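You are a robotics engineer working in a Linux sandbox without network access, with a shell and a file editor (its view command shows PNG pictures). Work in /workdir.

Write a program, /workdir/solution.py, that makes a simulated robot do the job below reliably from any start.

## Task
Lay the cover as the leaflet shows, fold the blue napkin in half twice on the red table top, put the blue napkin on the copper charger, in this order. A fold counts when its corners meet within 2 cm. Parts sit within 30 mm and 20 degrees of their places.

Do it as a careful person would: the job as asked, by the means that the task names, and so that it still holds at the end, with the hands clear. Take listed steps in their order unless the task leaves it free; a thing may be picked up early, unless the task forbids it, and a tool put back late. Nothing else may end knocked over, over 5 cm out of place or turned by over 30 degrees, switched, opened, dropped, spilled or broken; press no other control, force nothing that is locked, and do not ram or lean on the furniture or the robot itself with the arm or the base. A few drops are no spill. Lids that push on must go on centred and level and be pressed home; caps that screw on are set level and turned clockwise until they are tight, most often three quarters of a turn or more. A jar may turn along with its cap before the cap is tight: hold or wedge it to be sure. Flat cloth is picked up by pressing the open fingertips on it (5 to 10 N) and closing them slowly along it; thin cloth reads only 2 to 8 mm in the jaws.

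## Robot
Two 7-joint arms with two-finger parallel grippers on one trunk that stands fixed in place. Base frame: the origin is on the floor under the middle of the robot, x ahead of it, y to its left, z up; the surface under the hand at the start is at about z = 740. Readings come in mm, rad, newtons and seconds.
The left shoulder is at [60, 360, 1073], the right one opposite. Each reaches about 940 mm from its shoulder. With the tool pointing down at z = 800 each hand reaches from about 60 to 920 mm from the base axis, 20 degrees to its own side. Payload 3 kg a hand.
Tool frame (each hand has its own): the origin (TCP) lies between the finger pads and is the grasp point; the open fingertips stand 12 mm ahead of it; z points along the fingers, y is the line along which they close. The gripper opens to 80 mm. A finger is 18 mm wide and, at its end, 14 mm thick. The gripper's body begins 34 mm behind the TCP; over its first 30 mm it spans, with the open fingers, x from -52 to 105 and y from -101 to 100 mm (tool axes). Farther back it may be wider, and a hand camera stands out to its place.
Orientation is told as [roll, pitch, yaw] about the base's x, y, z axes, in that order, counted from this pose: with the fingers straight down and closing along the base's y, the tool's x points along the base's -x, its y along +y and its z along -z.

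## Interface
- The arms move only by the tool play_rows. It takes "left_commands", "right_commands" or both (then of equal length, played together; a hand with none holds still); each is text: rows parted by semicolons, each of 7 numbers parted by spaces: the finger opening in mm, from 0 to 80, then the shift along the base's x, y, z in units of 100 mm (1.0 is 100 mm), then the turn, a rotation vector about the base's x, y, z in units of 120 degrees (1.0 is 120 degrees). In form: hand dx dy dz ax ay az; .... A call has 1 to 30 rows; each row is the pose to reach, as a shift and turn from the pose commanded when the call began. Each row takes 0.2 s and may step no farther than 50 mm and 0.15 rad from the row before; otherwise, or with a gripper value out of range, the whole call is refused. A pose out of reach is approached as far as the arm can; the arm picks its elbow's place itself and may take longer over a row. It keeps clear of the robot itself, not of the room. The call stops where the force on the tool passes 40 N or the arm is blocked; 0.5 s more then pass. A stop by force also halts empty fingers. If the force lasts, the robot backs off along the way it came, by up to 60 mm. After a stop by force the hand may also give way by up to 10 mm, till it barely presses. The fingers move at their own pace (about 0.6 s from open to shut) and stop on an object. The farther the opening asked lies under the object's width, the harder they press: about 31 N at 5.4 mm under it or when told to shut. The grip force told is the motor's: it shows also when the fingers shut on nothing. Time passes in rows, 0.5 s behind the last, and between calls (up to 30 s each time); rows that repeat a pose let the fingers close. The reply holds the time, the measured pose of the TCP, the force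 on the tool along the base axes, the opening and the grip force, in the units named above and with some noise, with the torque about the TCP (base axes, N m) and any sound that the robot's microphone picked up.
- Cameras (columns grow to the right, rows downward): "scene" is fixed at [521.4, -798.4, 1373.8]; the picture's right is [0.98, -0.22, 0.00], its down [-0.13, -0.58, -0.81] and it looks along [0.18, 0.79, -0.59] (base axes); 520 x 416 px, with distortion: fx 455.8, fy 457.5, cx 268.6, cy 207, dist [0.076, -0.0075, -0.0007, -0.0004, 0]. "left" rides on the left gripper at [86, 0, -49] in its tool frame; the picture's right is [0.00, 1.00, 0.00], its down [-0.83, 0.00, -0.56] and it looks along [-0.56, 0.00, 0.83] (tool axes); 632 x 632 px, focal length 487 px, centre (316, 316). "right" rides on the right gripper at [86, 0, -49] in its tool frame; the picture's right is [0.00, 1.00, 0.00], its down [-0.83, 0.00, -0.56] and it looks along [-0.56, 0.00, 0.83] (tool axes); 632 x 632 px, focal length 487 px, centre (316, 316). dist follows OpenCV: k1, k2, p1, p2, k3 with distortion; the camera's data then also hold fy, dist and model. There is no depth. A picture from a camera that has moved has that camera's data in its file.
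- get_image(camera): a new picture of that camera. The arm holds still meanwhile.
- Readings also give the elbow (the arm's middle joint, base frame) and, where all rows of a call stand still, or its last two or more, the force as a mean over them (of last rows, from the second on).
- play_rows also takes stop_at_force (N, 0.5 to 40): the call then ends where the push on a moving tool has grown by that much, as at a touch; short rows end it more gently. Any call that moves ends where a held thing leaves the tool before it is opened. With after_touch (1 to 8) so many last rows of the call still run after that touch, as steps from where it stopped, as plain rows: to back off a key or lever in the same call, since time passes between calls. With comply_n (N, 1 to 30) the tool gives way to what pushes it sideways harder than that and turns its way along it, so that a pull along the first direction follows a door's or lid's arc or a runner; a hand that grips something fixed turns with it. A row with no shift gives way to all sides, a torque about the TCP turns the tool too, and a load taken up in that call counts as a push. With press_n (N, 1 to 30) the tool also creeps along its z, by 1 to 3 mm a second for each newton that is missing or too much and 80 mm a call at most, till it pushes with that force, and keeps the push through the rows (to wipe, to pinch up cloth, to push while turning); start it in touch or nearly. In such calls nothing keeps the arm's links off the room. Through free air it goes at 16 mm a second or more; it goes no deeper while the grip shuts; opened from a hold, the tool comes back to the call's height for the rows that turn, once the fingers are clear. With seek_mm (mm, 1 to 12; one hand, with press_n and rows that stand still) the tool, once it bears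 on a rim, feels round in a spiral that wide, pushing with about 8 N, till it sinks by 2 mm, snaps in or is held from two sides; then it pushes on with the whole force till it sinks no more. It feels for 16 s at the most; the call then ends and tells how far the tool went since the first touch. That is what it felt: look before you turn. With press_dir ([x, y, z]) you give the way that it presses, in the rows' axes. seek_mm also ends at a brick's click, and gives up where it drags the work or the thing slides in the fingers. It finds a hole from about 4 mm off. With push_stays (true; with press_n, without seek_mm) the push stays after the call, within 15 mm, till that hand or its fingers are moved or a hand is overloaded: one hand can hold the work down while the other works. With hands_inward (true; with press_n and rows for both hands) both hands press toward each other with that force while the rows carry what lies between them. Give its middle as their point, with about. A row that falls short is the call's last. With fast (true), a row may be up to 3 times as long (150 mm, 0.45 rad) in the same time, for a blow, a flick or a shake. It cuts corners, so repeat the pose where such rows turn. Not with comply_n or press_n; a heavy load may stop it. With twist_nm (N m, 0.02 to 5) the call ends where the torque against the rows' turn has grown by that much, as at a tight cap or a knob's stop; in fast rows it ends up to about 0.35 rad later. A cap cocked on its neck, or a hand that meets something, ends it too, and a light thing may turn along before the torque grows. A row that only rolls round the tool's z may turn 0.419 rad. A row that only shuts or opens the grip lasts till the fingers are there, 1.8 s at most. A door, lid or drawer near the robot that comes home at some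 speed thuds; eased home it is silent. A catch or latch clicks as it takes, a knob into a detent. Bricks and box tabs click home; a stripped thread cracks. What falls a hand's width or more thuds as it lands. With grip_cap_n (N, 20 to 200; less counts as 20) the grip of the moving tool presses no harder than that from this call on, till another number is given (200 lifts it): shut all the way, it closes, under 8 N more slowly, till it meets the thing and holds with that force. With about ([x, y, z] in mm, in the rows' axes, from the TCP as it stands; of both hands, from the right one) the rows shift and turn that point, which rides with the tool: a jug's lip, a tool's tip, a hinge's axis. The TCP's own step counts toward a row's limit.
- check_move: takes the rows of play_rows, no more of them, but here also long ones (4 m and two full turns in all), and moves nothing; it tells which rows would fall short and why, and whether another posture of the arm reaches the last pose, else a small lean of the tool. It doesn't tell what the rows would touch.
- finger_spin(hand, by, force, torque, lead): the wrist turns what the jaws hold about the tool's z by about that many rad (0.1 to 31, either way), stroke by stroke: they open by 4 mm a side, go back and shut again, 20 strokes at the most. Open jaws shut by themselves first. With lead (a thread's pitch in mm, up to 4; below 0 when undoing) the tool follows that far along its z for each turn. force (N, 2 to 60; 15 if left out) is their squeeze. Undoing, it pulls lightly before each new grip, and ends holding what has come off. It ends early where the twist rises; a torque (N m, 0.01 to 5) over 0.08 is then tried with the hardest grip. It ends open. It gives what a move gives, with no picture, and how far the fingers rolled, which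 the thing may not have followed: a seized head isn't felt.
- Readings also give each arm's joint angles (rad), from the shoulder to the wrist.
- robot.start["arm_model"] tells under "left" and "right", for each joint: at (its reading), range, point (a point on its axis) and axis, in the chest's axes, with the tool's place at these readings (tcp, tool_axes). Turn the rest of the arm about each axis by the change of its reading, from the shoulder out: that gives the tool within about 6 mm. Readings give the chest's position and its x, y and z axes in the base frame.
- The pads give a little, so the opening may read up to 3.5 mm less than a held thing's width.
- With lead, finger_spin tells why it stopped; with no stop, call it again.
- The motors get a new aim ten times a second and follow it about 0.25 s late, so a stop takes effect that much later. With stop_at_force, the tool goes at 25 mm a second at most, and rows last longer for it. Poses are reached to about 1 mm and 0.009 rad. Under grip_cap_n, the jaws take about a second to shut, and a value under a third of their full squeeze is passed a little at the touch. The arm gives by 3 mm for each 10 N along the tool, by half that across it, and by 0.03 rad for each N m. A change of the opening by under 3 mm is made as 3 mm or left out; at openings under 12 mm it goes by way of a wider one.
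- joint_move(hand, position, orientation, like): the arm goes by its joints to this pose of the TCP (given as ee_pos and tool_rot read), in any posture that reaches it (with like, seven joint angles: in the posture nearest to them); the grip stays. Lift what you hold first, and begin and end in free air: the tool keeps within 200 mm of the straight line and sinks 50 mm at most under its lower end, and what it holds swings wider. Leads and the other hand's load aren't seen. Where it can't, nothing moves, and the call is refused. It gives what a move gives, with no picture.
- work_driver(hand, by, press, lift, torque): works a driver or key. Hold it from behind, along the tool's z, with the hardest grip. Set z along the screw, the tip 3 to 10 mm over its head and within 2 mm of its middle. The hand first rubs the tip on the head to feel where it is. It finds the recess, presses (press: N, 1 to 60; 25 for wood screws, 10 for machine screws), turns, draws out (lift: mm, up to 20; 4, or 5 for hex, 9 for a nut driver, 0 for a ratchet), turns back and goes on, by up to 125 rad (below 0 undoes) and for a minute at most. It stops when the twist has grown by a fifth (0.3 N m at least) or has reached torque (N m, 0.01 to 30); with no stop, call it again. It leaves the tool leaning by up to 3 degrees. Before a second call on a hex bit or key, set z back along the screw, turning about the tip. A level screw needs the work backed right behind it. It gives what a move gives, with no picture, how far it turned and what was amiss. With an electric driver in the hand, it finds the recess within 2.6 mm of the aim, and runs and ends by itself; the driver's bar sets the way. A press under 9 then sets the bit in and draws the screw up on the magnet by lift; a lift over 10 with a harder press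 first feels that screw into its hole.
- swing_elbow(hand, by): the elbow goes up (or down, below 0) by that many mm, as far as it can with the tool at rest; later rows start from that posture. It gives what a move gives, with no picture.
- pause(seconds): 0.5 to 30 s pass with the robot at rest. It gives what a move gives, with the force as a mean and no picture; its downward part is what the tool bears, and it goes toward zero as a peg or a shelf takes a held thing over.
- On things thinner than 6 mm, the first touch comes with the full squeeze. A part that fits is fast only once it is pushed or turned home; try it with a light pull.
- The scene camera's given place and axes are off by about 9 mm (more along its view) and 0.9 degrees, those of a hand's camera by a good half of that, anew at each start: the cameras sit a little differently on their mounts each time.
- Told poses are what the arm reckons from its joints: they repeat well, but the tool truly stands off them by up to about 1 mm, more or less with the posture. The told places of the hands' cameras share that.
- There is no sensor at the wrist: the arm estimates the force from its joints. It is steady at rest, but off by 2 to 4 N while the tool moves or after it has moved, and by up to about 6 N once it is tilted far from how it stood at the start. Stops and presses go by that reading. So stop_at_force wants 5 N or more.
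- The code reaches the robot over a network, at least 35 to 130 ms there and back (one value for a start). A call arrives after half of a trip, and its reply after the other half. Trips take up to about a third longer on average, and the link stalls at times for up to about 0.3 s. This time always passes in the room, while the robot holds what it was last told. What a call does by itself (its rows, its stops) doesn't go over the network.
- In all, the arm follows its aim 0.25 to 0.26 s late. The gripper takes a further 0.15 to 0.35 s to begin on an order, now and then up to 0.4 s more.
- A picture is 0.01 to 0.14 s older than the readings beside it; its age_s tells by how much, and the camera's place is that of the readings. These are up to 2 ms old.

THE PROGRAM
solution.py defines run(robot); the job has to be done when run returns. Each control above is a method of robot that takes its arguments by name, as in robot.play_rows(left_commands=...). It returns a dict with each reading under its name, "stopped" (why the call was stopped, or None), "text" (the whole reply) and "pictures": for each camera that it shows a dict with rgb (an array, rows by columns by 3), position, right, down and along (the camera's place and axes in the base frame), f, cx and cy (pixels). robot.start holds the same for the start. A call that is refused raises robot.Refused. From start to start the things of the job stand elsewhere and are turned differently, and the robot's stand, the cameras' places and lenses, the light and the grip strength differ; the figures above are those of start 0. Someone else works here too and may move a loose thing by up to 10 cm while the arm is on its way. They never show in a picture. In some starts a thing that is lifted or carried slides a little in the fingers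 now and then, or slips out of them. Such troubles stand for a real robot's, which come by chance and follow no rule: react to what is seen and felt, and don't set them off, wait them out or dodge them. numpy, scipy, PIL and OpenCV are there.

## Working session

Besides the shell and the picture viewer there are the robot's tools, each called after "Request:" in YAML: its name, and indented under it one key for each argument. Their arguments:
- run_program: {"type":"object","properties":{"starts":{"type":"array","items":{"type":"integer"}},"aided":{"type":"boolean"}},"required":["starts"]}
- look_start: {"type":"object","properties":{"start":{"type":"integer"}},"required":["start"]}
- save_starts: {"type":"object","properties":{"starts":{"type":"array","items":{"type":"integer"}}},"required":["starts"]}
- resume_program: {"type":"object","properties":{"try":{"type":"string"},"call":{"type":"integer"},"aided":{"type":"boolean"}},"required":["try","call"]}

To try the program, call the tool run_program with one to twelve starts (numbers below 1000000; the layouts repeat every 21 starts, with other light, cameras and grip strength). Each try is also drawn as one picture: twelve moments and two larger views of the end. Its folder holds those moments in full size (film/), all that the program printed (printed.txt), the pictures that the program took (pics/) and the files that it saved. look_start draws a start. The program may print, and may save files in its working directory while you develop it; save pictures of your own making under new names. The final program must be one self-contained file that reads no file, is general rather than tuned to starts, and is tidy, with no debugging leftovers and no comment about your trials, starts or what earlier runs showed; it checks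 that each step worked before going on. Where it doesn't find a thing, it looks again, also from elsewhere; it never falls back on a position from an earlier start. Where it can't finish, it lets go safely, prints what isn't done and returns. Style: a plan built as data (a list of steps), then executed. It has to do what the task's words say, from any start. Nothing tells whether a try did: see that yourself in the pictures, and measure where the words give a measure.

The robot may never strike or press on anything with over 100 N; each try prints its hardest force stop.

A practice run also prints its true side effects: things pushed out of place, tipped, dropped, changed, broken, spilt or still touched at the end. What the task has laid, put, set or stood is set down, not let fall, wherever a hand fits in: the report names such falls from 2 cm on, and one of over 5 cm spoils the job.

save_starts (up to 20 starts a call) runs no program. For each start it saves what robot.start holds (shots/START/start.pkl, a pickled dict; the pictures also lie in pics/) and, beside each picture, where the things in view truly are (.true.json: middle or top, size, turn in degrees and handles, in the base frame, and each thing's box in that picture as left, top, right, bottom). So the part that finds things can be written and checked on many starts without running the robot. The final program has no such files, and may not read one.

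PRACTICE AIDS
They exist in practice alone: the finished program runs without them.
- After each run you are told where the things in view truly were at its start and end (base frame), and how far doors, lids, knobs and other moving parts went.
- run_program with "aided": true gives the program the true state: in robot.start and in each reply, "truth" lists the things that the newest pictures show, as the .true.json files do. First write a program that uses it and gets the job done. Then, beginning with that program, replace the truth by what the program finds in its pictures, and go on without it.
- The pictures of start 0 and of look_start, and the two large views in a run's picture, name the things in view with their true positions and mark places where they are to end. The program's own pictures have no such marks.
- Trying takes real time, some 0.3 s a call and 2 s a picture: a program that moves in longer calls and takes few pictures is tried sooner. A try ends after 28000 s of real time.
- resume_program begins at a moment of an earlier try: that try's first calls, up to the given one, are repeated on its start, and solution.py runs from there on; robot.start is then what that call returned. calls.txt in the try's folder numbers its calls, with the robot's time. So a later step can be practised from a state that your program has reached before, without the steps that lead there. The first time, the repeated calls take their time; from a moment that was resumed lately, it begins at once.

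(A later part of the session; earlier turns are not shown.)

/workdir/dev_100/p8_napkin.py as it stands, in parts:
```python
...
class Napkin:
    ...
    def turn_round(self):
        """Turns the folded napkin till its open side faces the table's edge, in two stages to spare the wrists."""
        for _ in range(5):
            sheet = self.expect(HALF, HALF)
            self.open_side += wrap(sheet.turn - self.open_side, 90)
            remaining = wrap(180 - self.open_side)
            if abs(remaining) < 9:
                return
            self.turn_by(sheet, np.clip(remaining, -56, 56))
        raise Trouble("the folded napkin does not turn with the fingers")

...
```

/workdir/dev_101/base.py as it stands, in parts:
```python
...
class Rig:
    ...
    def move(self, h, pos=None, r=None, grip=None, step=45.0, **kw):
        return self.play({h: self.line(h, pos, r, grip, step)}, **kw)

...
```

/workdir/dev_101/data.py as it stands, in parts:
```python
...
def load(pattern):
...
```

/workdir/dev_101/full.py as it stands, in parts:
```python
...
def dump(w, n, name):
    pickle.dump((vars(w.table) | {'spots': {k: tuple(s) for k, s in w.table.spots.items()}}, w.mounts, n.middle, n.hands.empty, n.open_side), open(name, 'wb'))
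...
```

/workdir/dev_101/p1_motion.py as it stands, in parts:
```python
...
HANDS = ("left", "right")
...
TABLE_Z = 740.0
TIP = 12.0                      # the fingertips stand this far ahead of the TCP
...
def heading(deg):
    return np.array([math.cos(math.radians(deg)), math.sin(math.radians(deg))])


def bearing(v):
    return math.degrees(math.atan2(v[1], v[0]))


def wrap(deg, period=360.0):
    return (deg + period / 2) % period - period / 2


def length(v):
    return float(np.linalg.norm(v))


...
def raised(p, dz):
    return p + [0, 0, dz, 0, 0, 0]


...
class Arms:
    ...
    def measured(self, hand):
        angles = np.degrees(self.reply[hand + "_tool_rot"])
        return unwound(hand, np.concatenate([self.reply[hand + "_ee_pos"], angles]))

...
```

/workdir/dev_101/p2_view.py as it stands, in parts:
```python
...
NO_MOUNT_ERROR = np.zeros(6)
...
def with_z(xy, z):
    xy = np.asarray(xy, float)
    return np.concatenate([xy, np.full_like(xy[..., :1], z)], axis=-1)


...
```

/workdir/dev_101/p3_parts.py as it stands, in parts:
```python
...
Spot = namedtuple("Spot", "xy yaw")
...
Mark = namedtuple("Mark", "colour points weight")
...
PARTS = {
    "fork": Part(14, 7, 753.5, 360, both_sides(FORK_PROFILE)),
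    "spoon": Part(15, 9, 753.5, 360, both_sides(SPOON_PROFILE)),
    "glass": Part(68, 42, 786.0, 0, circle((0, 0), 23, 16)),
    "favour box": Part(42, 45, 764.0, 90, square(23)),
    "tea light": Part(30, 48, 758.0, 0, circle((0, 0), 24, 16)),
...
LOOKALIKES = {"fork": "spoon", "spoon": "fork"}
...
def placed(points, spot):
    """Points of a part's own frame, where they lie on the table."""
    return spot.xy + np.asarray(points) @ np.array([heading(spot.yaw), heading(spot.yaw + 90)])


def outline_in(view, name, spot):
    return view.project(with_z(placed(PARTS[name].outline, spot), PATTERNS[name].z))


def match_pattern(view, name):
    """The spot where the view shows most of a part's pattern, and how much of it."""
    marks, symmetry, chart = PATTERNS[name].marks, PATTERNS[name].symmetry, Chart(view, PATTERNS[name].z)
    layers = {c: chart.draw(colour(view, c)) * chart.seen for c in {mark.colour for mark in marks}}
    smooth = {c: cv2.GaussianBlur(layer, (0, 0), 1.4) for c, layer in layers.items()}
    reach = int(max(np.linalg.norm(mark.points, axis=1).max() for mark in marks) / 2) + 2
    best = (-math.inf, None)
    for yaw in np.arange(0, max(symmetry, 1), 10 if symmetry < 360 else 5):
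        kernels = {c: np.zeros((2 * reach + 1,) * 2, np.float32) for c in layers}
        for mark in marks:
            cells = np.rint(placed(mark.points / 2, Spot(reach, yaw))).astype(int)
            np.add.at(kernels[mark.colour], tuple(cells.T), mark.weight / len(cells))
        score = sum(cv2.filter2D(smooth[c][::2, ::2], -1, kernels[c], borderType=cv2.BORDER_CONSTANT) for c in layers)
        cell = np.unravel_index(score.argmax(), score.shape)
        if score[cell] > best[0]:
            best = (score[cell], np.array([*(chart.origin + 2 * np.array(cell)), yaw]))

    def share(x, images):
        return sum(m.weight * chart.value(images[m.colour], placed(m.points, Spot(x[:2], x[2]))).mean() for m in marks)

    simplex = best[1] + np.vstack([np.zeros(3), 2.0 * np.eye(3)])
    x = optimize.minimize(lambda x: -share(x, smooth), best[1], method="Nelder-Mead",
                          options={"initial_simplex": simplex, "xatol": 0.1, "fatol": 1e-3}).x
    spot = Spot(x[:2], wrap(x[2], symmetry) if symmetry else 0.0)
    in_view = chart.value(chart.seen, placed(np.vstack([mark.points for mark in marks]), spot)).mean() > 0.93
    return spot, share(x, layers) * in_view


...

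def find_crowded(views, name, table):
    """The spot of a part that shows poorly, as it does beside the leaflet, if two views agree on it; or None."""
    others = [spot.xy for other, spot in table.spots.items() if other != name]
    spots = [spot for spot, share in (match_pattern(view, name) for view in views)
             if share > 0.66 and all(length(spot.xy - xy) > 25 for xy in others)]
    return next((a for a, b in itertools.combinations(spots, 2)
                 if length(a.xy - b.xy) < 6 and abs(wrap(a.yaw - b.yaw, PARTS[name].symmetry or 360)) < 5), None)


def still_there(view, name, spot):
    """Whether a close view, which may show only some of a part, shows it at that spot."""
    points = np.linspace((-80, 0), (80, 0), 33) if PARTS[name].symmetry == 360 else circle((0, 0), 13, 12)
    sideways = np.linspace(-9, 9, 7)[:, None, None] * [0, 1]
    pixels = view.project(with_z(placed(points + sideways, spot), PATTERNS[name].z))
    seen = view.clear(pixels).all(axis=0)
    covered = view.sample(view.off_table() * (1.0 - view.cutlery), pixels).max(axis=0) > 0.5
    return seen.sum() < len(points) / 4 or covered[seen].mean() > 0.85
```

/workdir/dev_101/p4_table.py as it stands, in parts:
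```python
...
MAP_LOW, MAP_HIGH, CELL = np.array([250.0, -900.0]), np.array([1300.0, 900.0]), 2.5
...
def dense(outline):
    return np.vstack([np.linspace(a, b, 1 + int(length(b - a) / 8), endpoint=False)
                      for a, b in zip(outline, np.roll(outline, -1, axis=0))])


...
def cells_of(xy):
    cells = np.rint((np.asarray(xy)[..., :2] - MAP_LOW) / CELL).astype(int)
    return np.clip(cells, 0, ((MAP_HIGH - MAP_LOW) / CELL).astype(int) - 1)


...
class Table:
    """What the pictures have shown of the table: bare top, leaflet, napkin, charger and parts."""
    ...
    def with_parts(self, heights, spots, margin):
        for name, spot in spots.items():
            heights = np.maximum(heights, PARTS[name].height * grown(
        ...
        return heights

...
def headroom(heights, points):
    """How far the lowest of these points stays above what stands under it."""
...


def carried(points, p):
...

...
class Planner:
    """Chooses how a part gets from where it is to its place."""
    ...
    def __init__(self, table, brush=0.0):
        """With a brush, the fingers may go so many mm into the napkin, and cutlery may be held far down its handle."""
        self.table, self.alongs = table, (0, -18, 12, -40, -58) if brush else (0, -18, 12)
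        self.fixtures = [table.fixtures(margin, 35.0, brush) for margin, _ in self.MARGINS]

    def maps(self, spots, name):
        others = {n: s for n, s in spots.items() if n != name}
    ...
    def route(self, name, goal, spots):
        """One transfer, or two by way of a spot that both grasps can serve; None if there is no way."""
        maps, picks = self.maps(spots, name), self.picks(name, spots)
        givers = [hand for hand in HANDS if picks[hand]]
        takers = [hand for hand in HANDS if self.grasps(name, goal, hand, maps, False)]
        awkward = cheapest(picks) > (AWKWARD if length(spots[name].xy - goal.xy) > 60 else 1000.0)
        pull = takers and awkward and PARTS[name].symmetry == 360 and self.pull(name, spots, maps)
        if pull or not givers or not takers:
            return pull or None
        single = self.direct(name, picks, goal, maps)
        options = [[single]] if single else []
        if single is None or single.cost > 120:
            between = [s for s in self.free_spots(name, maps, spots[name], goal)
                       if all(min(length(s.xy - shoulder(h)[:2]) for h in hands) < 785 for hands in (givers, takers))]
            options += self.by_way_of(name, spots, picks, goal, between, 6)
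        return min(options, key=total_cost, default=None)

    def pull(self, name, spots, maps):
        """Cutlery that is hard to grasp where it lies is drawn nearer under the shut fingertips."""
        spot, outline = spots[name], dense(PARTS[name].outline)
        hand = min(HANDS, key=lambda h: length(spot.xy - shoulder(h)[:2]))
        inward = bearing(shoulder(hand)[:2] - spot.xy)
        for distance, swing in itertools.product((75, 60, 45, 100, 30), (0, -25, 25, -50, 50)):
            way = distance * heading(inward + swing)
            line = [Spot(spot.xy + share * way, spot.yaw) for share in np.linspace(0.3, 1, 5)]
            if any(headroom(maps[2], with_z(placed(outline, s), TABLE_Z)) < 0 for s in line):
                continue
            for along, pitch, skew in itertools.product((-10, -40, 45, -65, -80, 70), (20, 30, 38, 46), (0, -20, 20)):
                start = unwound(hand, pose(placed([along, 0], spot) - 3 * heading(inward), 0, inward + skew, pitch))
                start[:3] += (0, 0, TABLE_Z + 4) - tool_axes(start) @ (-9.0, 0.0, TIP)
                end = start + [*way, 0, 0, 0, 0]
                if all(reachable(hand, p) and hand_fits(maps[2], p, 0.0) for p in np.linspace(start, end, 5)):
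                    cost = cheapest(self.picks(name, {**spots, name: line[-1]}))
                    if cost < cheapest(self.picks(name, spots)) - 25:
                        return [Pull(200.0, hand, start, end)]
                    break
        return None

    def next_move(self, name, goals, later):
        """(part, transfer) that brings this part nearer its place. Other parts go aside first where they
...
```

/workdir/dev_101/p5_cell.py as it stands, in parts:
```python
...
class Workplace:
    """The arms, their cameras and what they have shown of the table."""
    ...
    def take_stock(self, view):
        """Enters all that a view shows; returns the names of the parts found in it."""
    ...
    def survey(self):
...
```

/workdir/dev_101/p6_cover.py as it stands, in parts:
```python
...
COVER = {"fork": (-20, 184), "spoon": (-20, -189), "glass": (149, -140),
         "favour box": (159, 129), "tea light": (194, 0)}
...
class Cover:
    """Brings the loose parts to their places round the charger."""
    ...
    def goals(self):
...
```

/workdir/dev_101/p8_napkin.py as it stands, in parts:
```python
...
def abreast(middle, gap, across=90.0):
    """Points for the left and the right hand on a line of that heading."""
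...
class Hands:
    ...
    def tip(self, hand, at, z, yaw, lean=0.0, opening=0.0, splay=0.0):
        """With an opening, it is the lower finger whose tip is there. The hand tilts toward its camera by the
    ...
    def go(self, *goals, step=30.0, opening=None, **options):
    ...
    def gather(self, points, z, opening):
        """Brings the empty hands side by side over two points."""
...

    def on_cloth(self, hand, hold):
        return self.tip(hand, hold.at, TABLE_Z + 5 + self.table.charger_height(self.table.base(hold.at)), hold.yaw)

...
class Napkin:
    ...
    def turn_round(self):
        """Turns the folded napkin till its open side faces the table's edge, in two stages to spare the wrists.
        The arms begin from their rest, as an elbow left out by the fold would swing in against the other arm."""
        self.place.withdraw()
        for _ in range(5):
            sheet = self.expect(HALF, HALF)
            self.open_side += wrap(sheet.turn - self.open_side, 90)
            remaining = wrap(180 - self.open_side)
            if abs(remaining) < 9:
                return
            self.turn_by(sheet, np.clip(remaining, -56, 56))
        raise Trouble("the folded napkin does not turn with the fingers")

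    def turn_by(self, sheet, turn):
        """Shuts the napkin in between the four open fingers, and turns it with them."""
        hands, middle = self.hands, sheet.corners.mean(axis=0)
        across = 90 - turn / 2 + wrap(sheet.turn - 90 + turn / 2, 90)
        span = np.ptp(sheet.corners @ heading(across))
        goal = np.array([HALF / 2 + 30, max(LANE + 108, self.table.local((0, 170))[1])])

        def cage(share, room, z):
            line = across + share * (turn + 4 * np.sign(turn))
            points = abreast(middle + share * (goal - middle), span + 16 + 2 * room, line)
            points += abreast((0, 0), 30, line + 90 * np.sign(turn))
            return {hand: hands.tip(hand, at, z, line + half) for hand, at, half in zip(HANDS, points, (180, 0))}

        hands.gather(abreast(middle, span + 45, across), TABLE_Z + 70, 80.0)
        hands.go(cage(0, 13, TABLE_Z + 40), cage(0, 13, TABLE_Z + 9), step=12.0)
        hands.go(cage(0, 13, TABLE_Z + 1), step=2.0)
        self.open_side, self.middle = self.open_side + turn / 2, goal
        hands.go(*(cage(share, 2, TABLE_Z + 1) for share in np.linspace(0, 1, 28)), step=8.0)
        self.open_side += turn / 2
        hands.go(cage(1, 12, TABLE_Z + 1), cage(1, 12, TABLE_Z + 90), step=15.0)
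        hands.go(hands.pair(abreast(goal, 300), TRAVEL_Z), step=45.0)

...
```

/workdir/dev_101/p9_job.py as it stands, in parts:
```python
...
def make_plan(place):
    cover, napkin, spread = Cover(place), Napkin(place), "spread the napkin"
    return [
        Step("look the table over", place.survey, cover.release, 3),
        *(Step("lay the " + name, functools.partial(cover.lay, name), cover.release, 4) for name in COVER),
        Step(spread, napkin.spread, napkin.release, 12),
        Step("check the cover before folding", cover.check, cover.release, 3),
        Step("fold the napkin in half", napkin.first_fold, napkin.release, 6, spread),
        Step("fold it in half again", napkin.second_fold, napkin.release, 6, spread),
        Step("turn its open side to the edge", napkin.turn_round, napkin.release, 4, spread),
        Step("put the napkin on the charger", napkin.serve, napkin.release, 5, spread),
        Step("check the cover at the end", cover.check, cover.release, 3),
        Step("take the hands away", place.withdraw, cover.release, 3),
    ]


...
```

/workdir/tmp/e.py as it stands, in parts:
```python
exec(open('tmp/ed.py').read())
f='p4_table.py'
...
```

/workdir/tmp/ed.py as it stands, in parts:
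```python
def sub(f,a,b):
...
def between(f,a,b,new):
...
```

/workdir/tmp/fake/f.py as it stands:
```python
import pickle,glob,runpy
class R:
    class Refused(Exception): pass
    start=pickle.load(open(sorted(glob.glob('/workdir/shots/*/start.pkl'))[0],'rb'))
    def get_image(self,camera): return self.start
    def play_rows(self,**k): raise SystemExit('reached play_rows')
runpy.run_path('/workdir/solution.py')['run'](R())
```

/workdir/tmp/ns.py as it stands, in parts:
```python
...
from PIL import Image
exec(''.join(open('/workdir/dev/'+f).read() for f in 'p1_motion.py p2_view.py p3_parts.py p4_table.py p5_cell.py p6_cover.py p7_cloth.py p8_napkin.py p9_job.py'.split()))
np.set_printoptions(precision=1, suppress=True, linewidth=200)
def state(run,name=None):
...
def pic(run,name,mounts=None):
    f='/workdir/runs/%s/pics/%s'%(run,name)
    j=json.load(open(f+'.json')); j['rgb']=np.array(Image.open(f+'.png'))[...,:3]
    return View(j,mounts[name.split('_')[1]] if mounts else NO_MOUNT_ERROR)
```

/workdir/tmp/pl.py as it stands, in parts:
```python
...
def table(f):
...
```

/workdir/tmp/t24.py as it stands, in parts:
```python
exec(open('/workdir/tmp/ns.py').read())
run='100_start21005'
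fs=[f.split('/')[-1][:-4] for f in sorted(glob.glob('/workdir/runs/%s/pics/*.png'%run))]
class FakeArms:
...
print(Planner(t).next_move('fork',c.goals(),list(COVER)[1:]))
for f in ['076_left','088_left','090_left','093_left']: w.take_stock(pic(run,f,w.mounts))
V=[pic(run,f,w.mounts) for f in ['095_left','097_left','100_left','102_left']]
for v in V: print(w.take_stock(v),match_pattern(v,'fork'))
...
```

View /workdir/tmp/b.png

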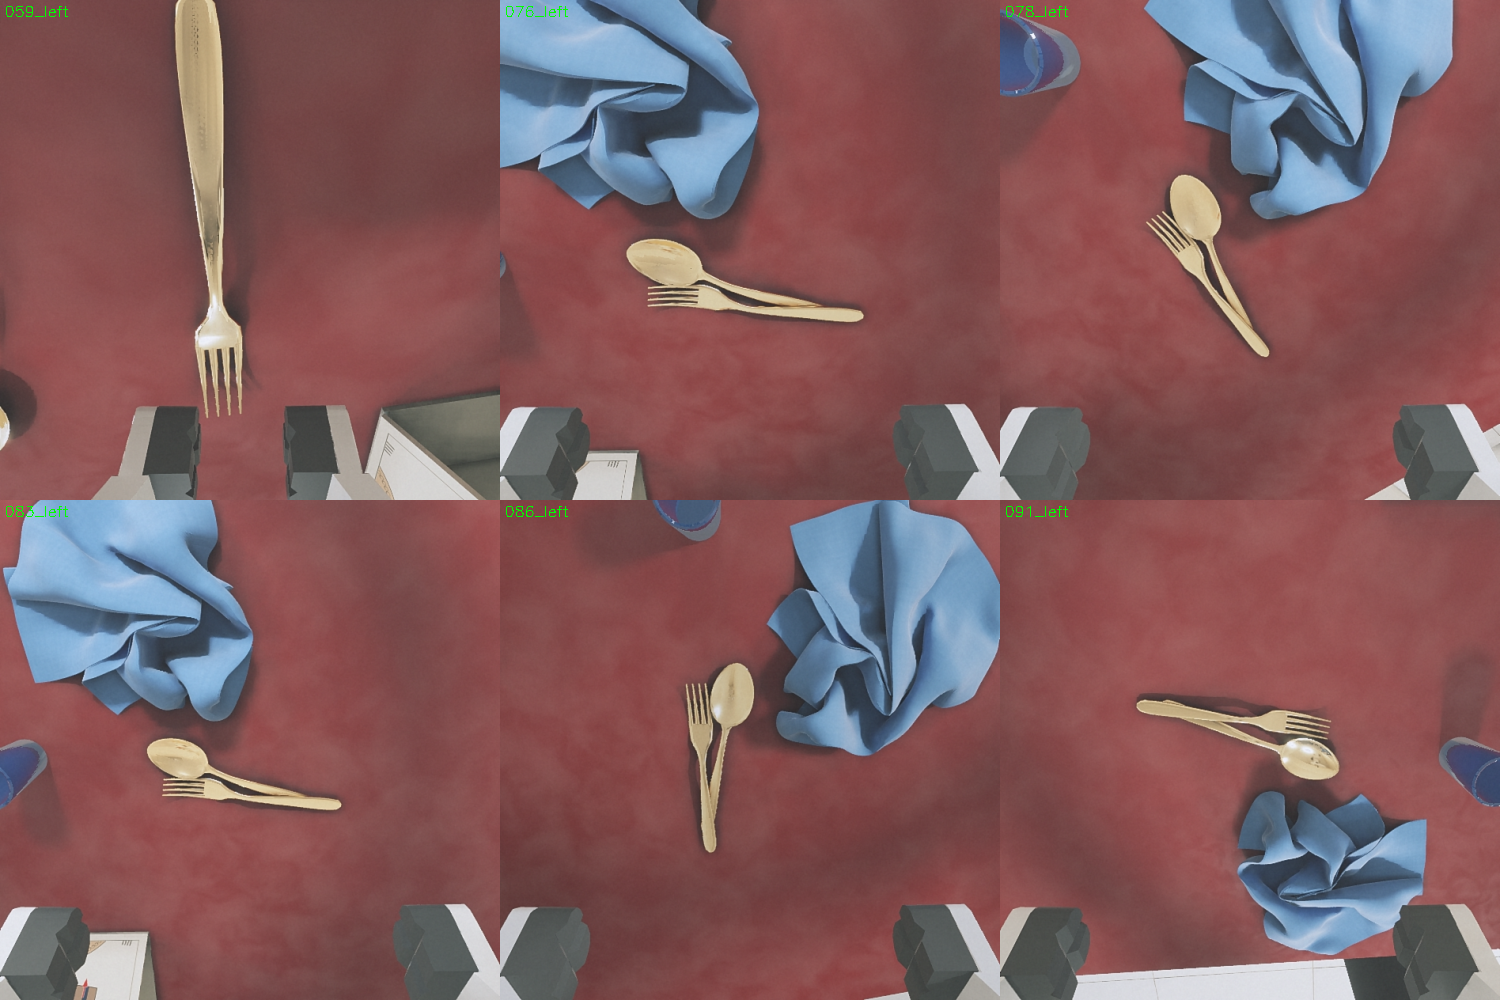

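```bash
cd /workdir; python3 - <<'E'
exec(open('tmp/ed.py').read())
sub('p8_napkin.py','''in two stages to spare the wrists.
        The arms begin from their rest, as an elbow left out by the fold would swing in against the other arm."""
''','''in two stages to spare the wrists."""
''')
sub('p8_napkin.py','''        def cage(share, room, z):
''','''        def cage(share, room, up):
''')
sub('p8_napkin.py','''            return {hand: hands.tip(hand, at, z, line + half) for hand, at, half in zip(HANDS, points, (180, 0))}

        hands.gather(abreast(middle, span + 45, across), TABLE_Z + 70, 80.0)
        hands.go(cage(0, 13, TABLE_Z + 40), cage(0, 13, TABLE_Z + 9), step=12.0)
        hands.go(cage(0, 13, TABLE_Z + 1), step=2.0)
''','''            return {hand: hands.tip(hand, at, floor[hand] + up, line + half)
                    for hand, at, half in zip(HANDS, points, (180, 0))}

        floor = dict.fromkeys(HANDS, TABLE_Z)
        hands.gather(abreast(middle, span + 45, across), TABLE_Z + 70, 80.0)
        hands.go(cage(0, 13, 40), cage(0, 13, 9), step=12.0)
        hands.go(cage(0, 13, 4), step=2.0)
        floor = {hand: hands.feel_table(hand) for hand in HANDS}
        hands.go(cage(0, 13, 1), step=2.0)
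''')
sub('p8_napkin.py','''cage(share, 2, TABLE_Z + 1) for share''','''cage(share, 2, 1) for share''')
sub('p8_napkin.py','''hands.go(cage(1, 12, TABLE_Z + 1), cage(1, 12, TABLE_Z + 90), step=15.0)''','''hands.go(cage(1, 12, 2), cage(1, 12, 90), step=15.0)''')
sub('p8_napkin.py','''    def on_cloth(self, hand, hold):''','''    def feel_table(self, hand):
        """Lowers the fingertips onto the table; returns its height as that arm reckons it."""
        self.arms.move(hand, raised(self.arms.aim[hand], -8.0), step=1.0, stop_at_force=6.0)
        return np.clip(carried(np.array([0.0, 0.0, TIP]), self.arms.measured(hand))[2], TABLE_Z - 0.5, TABLE_Z + 2.5)

    def on_cloth(self, hand, hold):''')
sub('p9_job.py','napkin.turn_round, napkin.release, 4','napkin.turn_round, napkin.release, 6')
E
cat > tmp/rp.py <<'E'
exec(open('/workdir/tmp/ns.py').read())
def replay(run):
    fs=[f.split('/')[-1][:-4] for f in sorted(glob.glob('/workdir/runs/%s/pics/*.png'%run))]
    class FakeArms:
        def __init__(s): s.q={h:[f for f in fs if f.endswith(h) and int(f[:3])>0] for h in HANDS}
        def picture(s,h):
            f='/workdir/runs/%s/pics/%s'%(run,s.q[h].pop(0)); s.last=f
            j=json.load(open(f+'.json')); j['rgb']=np.array(Image.open(f+'.png'))[...,:3]; return j
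    w=Workplace.__new__(Workplace); w.arms=FakeArms(); w.table=Table(); w.mounts={h:NO_MOUNT_ERROR for h in HANDS}
    w.travel=lambda *a,**k:None
    w.survey(); return w
E
cat > tmp/t25.py <<'E'
exec(open('/workdir/tmp/rp.py').read())
run='101_start21018'; w=replay(run); t=w.table; print(t.spots)
pickle.dump((vars(t)|{'spots':{k:tuple(s) for k,s in t.spots.items()}},w.mounts),open('/workdir/runs/%s/s_50.pkl'%run,'wb'))
t.spots['fork']=Spot(np.array([763.,297]),-101.)
for f in ['076_left','078_left','081_left','083_left','086_left','088_left','091_left']:
    v=pic(run,f,w.mounts)
    r=[match_pattern(v,n) for n in ('fork','spoon')]
    cv2.fillPoly(v.cutlery, [outline_in(v, 'fork', t.spots['fork']).astype(np.int32)], 1)
    print(f,[(s.xy,int(s.yaw),round(float(x),2)) for s,x in r],still_there(v,'spoon',t.spots['spoon']),still_there(v,'spoon',Spot(np.array([742.,281]),-115.)))
E
python3 tmp/t25.py; sed -n '/def next_move/,$p' dev/p4_table.py | head -75
```

```text
{'fork': Spot(xy=array([850. , 289.3]), yaw=np.float64(-95.91156982392681)), 'spoon': Spot(xy=array([746.6, 280.3]), yaw=np.float64(-111.90220962681417)), 'glass': Spot(xy=array([709.7,  80.2]), yaw=0.0), 'favour box': Spot(xy=array([ 848. , -294.8]), yaw=np.float64(14.789259169036676)), 'tea light': Spot(xy=array([865., -77.]), yaw=0.0)}
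076_left [(array([771. , 337.7]), -104, 0.59), (array([745.6, 281. ]), -115, 0.83)] True True
078_left [(array([775.1, 356.5]), -105, 0.61), (array([744.7, 284. ]), -114, 0.87)] True True
081_left [(array([772.1, 344.6]), -105, 0.6), (array([744. , 279.3]), -115, 0.85)] True True
083_left [(array([774. , 350.3]), -105, 0.6), (array([744.9, 281.5]), -115, 0.84)] True True
086_left [(array([764. , 300.1]), -101, 0.7), (array([743.5, 284.3]), -115, 0.85)] True True
088_left [(array([770.8, 343.4]), -106, 0.64), (array([743.1, 279.8]), -114, 0.74)] True True
091_left [(array([764.6, 308.2]), -99, 0.63), (array([740.6, 282.1]), -115, 0.87)] True True
    def next_move(self, name, goals, later):
        """(part, transfer) that brings this part nearer its place. Other parts go aside first where they
        are in its way, those already laid last of all, and so do later ones that it would shut in."""
        spots = self.table.spots
        later = [n for n in later if n in spots]
        legs = self.route(name, goals[name], spots)
        if legs:
            for other in later:
                if not any(self.picks(other, {**spots, name: goals[name]}).values()):
                    transfer = self.set_aside(other, goals)
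                    if transfer:
                        return other, transfer
            return name, legs[0]
        laid = [n for n in spots if n != name and n not in later]
        for away in [*zip(later), *itertools.combinations(later, 2), *zip(laid), *itertools.combinations(laid, 2)]:
            if self.route(name, goals[name], {n: s for n, s in spots.items() if n not in away}):
                for other in away:
                    transfer = self.set_aside(other, goals)
                    if transfer:
                        return other, transfer
        return None, None

    def set_aside(self, name, goals):
        """A transfer to a spot clear of the other parts and of their places, or None."""
        spots = self.table.spots
        maps, picks = self.maps(spots, name), self.picks(name, spots)
        givers = [hand for hand in HANDS if picks[hand]]
        gap = 135 if PARTS[name].height > 45 else 60
        wanted = np.vstack([placed(dense(PARTS[n].outline), s)
                            for n, s in [*goals.items(), *spots.items()] if n != name])
        clear = [s for s in (self.free_spots(name, maps, spots[name], goals[name]) if givers else ())
                 if np.linalg.norm(wanted - s.xy, axis=1).min() > gap
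                 and min(length(s.xy - shoulder(hand)[:2]) for hand in givers) < 790]
        transfers = (self.direct(name, picks, spot, maps) for spot in clear[:80])
        return min(itertools.islice(filter(None, transfers), 6), key=lambda t: t.cost, default=None)

    def rightings(self, name, fallen):
        """Transfers that stand a fallen part up: the hand tilts one way for the pick and the other way for the place.
        Then those that only lay it down again with more room round it, its top toward the arm."""
        yield from self.turnings(name, fallen, [(*pitches, 180 * (pitches[1] > 0)) for pitches in self.TIPPINGS[name]], 0, 45)
        yield from self.turnings(name, fallen, [(pitch, pitch, half) for pitch in (0, -15, 15, -25) for half in (0, 180)], 180, 90)

    def turnings(self, name, fallen, tilts, facing, space):
        """Transfers that take a fallen part by its flanks to the nearest spot with that much space round it. A tilt tells
        the pitches at pick and place and the hand's turn on the part. Those that brush napkin or cutlery come last."""
        part, heights = PARTS[name], self.maps(self.table.spots, name)[2]
        floor = TABLE_Z + self.table.charger_height(fallen.xy + part.height / 2 * heading(fallen.yaw))
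        grip = rings_of(name, fallen, floor, [(0.0, part.grip_z - TABLE_Z)])[0]
        hands = sorted(HANDS, key=lambda hand: length(grip[:2] - shoulder(hand)[:2]))
        roomy = (CELL * ndimage.distance_transform_edt(heights <= 5) >= space) & self.table.on_top(self.table.points, 70)
        spots = sorted(self.table.points[::8, ::8][roomy[::8, ::8]], key=lambda xy: length(xy - grip[:2]))[:400]
        rooms = [heights, *(self.table.heights(3.0, without, 0.0) for without in ((name,), (name, "fork", "spoon")))]
        for room, (slack, up), (first, last, half), hand, swing in itertools.product(
                rooms, ((24, 2), (12, 2), (12, 7)), tilts, hands, (0, -45, 45)):
            pick, opening = unwound(hand, pose(grip[:2], grip[2] + up, fallen.yaw + half, first)), part.width + slack
            if not (reachable(hand, pick) and hand_fits(room, pick, opening)):
                continue
            load = (rings_of(name, fallen, floor, BODIES[name]) - pick[:3]) @ tool_axes(pick)
            for xy in spots:
                place = unwound(hand, pose(xy, 0.0, bearing(xy - shoulder(hand)[:2]) + facing + half + swing, last))
                place[2] = TABLE_Z + self.table.charger_height(xy) - carried(load, place)[:, 2].min()
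                if reachable(hand, place) and hand_fits(heights, place, opening):
                    yield Transfer(0.0, hand, Grasp(0.0, pick, opening), Grasp(0.0, place, opening), Spot(xy, 0.0))
                    break


def cheapest(picks):
    return min((grasp.cost for grasps in picks.values() for grasp in grasps.values()), default=math.inf)


def total_cost(transfers):
    return sum(transfer.cost for transfer in transfers)
```

```bash
cd /workdir; python3 - <<'E'
exec(open('tmp/ed.py').read())
sub('p3_parts.py','''def match_pattern(view, name):
    """The spot where the view shows most of a part's pattern, and how much of it."""''','''def match_pattern(view, name, taken=None):
    """The spot where the view shows most of a part's pattern, and how much of it.
    Cells of the table that are taken by something else count half for it, and not against it."""''')
sub('p3_parts.py','''    smooth = {c: cv2.GaussianBlur(layer''','''    if taken is not None:
        mask = taken[tuple(np.moveaxis(cells_of(chart.points), 2, 0))].astype(np.float32)
        layers = {"taken": mask, **{c: layer * (1 - mask) for c, layer in layers.items()}}
        marks = [*marks, Mark("taken", marks[0].points, 0.5 * marks[0].weight)]
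    smooth = {c: cv2.GaussianBlur(layer''')
between('p3_parts.py','def find_crowded','def still_there','''def find_crowded(views, name, table):
    """The spot of a part that shows poorly, as it does beside the leaflet or on other cutlery,
    if two views agree on it; or None."""
    twin = {other: spot for other, spot in table.spots.items() if other == LOOKALIKES.get(name)}
    others = [spot.xy for other, spot in table.spots.items() if other != name and other not in twin]
    taken = table.with_parts(np.zeros(table.bare.shape), twin, CELL) > 0
    spots = [spot for spot, share in (match_pattern(view, name, taken) for view in views)
             if share > 0.66 and all(length(spot.xy - xy) > 25 for xy in others)]
    return next((a for a, b in itertools.combinations(spots, 2)
                 if length(a.xy - b.xy) < 6 and abs(wrap(a.yaw - b.yaw, PARTS[name].symmetry or 360)) < 5), None)


''')
sub('p4_table.py','''        """With a brush, the fingers may go so many mm into the napkin, and cutlery may be held far down its handle."""
        self.table, self.alongs = table, (0, -18, 12, -40, -58) if brush else (0, -18, 12)
''','''        """With a brush, the fingers may go so many mm into the napkin, and cutlery may be held far down its handle
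        or drawn any way."""
        self.table, self.alongs = table, (0, -18, 12, -40, -58) if brush else (0, -18, 12)
        self.swings = (0, -25, 25, -50, 50, -80, 80, -110, 110, -145, 145, 180)[:None if brush else 5]
''')
sub('p4_table.py','''        pull = takers and awkward and PARTS[name].symmetry == 360 and self.pull(name, spots, maps)
''','''        pull = takers and awkward and PARTS[name].symmetry == 360 and self.pull(name, spots, maps)
''')
sub('p4_table.py','''        """Cutlery that is hard to grasp where it lies is drawn nearer under the shut fingertips."""
        spot, outline = spots[name], dense(PARTS[name].outline)
''','''        """Cutlery that is hard to grasp where it lies is drawn nearer, or off other cutlery, under the shut fingertips."""
        spot, outline, twin = spots[name], dense(PARTS[name].outline), spots.get(LOOKALIKES[name])
        tangled = twin and length(twin.xy - spot.xy) < 150 and headroom(
            self.table.with_parts(np.zeros(maps[2].shape), {LOOKALIKES[name]: twin}, 3.0),
            with_z(placed(outline, spot), TABLE_Z)) < 0
        if tangled:
            maps = self.maps({n: s for n, s in spots.items() if n not in LOOKALIKES}, name)
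''')
sub('p4_table.py','''itertools.product((75, 60, 45, 100, 30), (0, -25, 25, -50, 50)):
            way = distance * heading(inward + swing)
''','''itertools.product((75, 60, 45, 100, 30), self.swings):
            way = distance * heading(inward + swing)
            if tangled and abs(wrap(bearing(way) - bearing(spot.xy - twin.xy))) > 50:
                continue
''')
E
cat > tmp/t25.py <<'E'
exec(open('/workdir/tmp/rp.py').read())
import time
run='101_start21018'; t,m=state(run)
w=Workplace.__new__(Workplace); w.table=t; w.arms=None; w.mounts=m; c=Cover(w)
t.spots.pop('fork')
V=[pic(run,f,m) for f in ['083_left','086_left','088_left','091_left']]
for v in V: print(w.take_stock(v))
taken = t.with_parts(np.zeros(t.bare.shape), {'spoon':t.spots['spoon']}, CELL) > 0
for v in V: print(match_pattern(v,'fork',taken))
s=find_crowded(V,'fork',t); print(s)
t.spots['fork']=s or Spot(np.array([763.,297]),-101.)
for b in (0,2.5):
    t0=time.time(); r=Planner(t,b).next_move('fork',c.goals(),list(COVER)[1:]); print(r,time.time()-t0)
run='100_start21005'; w=replay(run); t=w.table; t.spots.pop('fork')
V=[pic(run,f,w.mounts) for f in ['095_left','097_left','100_left','102_left']]
for n in PARTS: print(n,find_crowded(V,n,t))
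E
python3 tmp/t25.py
```

```text
{'spoon'}
{'spoon'}
{'glass'}
{'spoon'}
(Spot(xy=array([764.4, 294.4]), yaw=np.float64(-102.60832573021719)), np.float32(0.74177754))
(Spot(xy=array([763.2, 296.8]), yaw=np.float64(-101.6422140536884)), np.float32(0.7796246))
(Spot(xy=array([763.3, 295.7]), yaw=np.float64(-101.96643655335521)), np.float32(0.7989247))
(Spot(xy=array([761.9, 297.5]), yaw=np.float64(-100.43900512765777)), np.float32(0.774602))
Spot(xy=array([764.4, 294.4]), yaw=np.float64(-102.60832573021719))
('glass', Transfer(cost=np.float64(50.01427418903578), hand='right', pick=Grasp(cost=np.float64(9.755045636380936), pose=array([709.,  80., 786.,   0.,   0.,  60.]), opening=68.0), place=Grasp(cost=np.float64(0.25922855265484485), pose=array([ 630., -520.,  786.,    0.,    0.,    0.]), opening=56.0), goal=Spot(xy=array([ 630., -520.]), yaw=0))) 1.7521610260009766
('fork', Pull(cost=200.0, hand='left', start=array([ 773.9,  303.5,  758.4,    0. ,   20. , -185.3]), end=array([ 806. ,  371.3,  758.4,    0. ,   20. , -185.3]))) 1.0398941040039062
fork Spot(xy=array([889.1, 271.7]), yaw=np.float64(-83.48074381822164))
spoon Spot(xy=array([760.3, 198.8]), yaw=np.float64(-101.00761045568322))
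glass None
favour box None
tea light None
```

```bash
cd /workdir; ./mk2.sh p9_job.py; wc -l solution.py; cd tmp/fake; python3 f.py 2>&1 | tail -3; cd /workdir; grep -n "def run" solution.py; tail -60 solution.py
```

```text
2327 ../solution.py
2327 solution.py
reached play_rows
2320:def run(robot):

# ---------------------------------------------------------------- the job

# Each action checks its own result. After a trouble, release frees the hands and the step is tried again;
# if what earlier steps did is undone, the plan goes back to the step named by redo.
Step = namedtuple("Step", "what action release attempts redo", defaults=[None])


def make_plan(place):
    cover, napkin, spread = Cover(place), Napkin(place), "spread the napkin"
    return [
        Step("look the table over", place.survey, cover.release, 3),
        *(Step("lay the " + name, functools.partial(cover.lay, name), cover.release, 4) for name in COVER),
        Step(spread, napkin.spread, napkin.release, 12),
        Step("check the cover before folding", cover.check, cover.release, 3),
        Step("fold the napkin in half", napkin.first_fold, napkin.release, 6, spread),
        Step("fold it in half again", napkin.second_fold, napkin.release, 6, spread),
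        Step("turn its open side to the edge", napkin.turn_round, napkin.release, 6, spread),
        Step("put the napkin on the charger", napkin.serve, napkin.release, 5, spread),
        Step("check the cover at the end", cover.check, cover.release, 3),
        Step("take the hands away", place.withdraw, cover.release, 3),
    ]


def attempt(what, action):
    """Runs an action; returns the trouble that it met, or None. Whatever that is, the hands still have to let go."""
    try:
        action()
    except Exception as trouble:
        print("%s: %s" % (what, trouble))
        return trouble
    return None


def execute(plan):
    """Returns the steps that are not done."""
    index, failures = 0, Counter()
    while index < len(plan):
        step = plan[index]
        trouble = attempt(step.what, step.action)
        if trouble is None:
            index += 1
            continue
        attempt("let go", step.release)
        failures[step.what] += 1
        if isinstance(trouble, Undone) and step.redo:
            index = [earlier.what for earlier in plan].index(step.redo)
        if failures[step.what] >= step.attempts:
            break
    return plan[index:]


def run(robot):
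    place = Workplace(robot)
    undone = execute(make_plan(place))
    if undone:
        attempt("take the hands away", place.withdraw)
        print("Not done: " + "; ".join(step.what for step in undone[:-1] or undone))
    else:
        print("The cover is laid, and the napkin lies folded on the charger.")
```

```bash
cd /workdir; cp solution.py solution_103.py; cp -r dev dev_103; grep -nE "open\(|pickle|truth|np\.load|imwrite|imread" solution.py | head
```

```text
1658:def lies_open(sheet):
1966:    def expect_open(self):
1968:        if not lies_open(sheet):
2086:        if lies_open(shape.sheet()):
2096:        self.expect_open()
2171:        held = self.lift_end(self.expect_open().corners[:2], (28, 28), 1, (15, 790, 20), (25, 860, 6), (80, high, 0))
```

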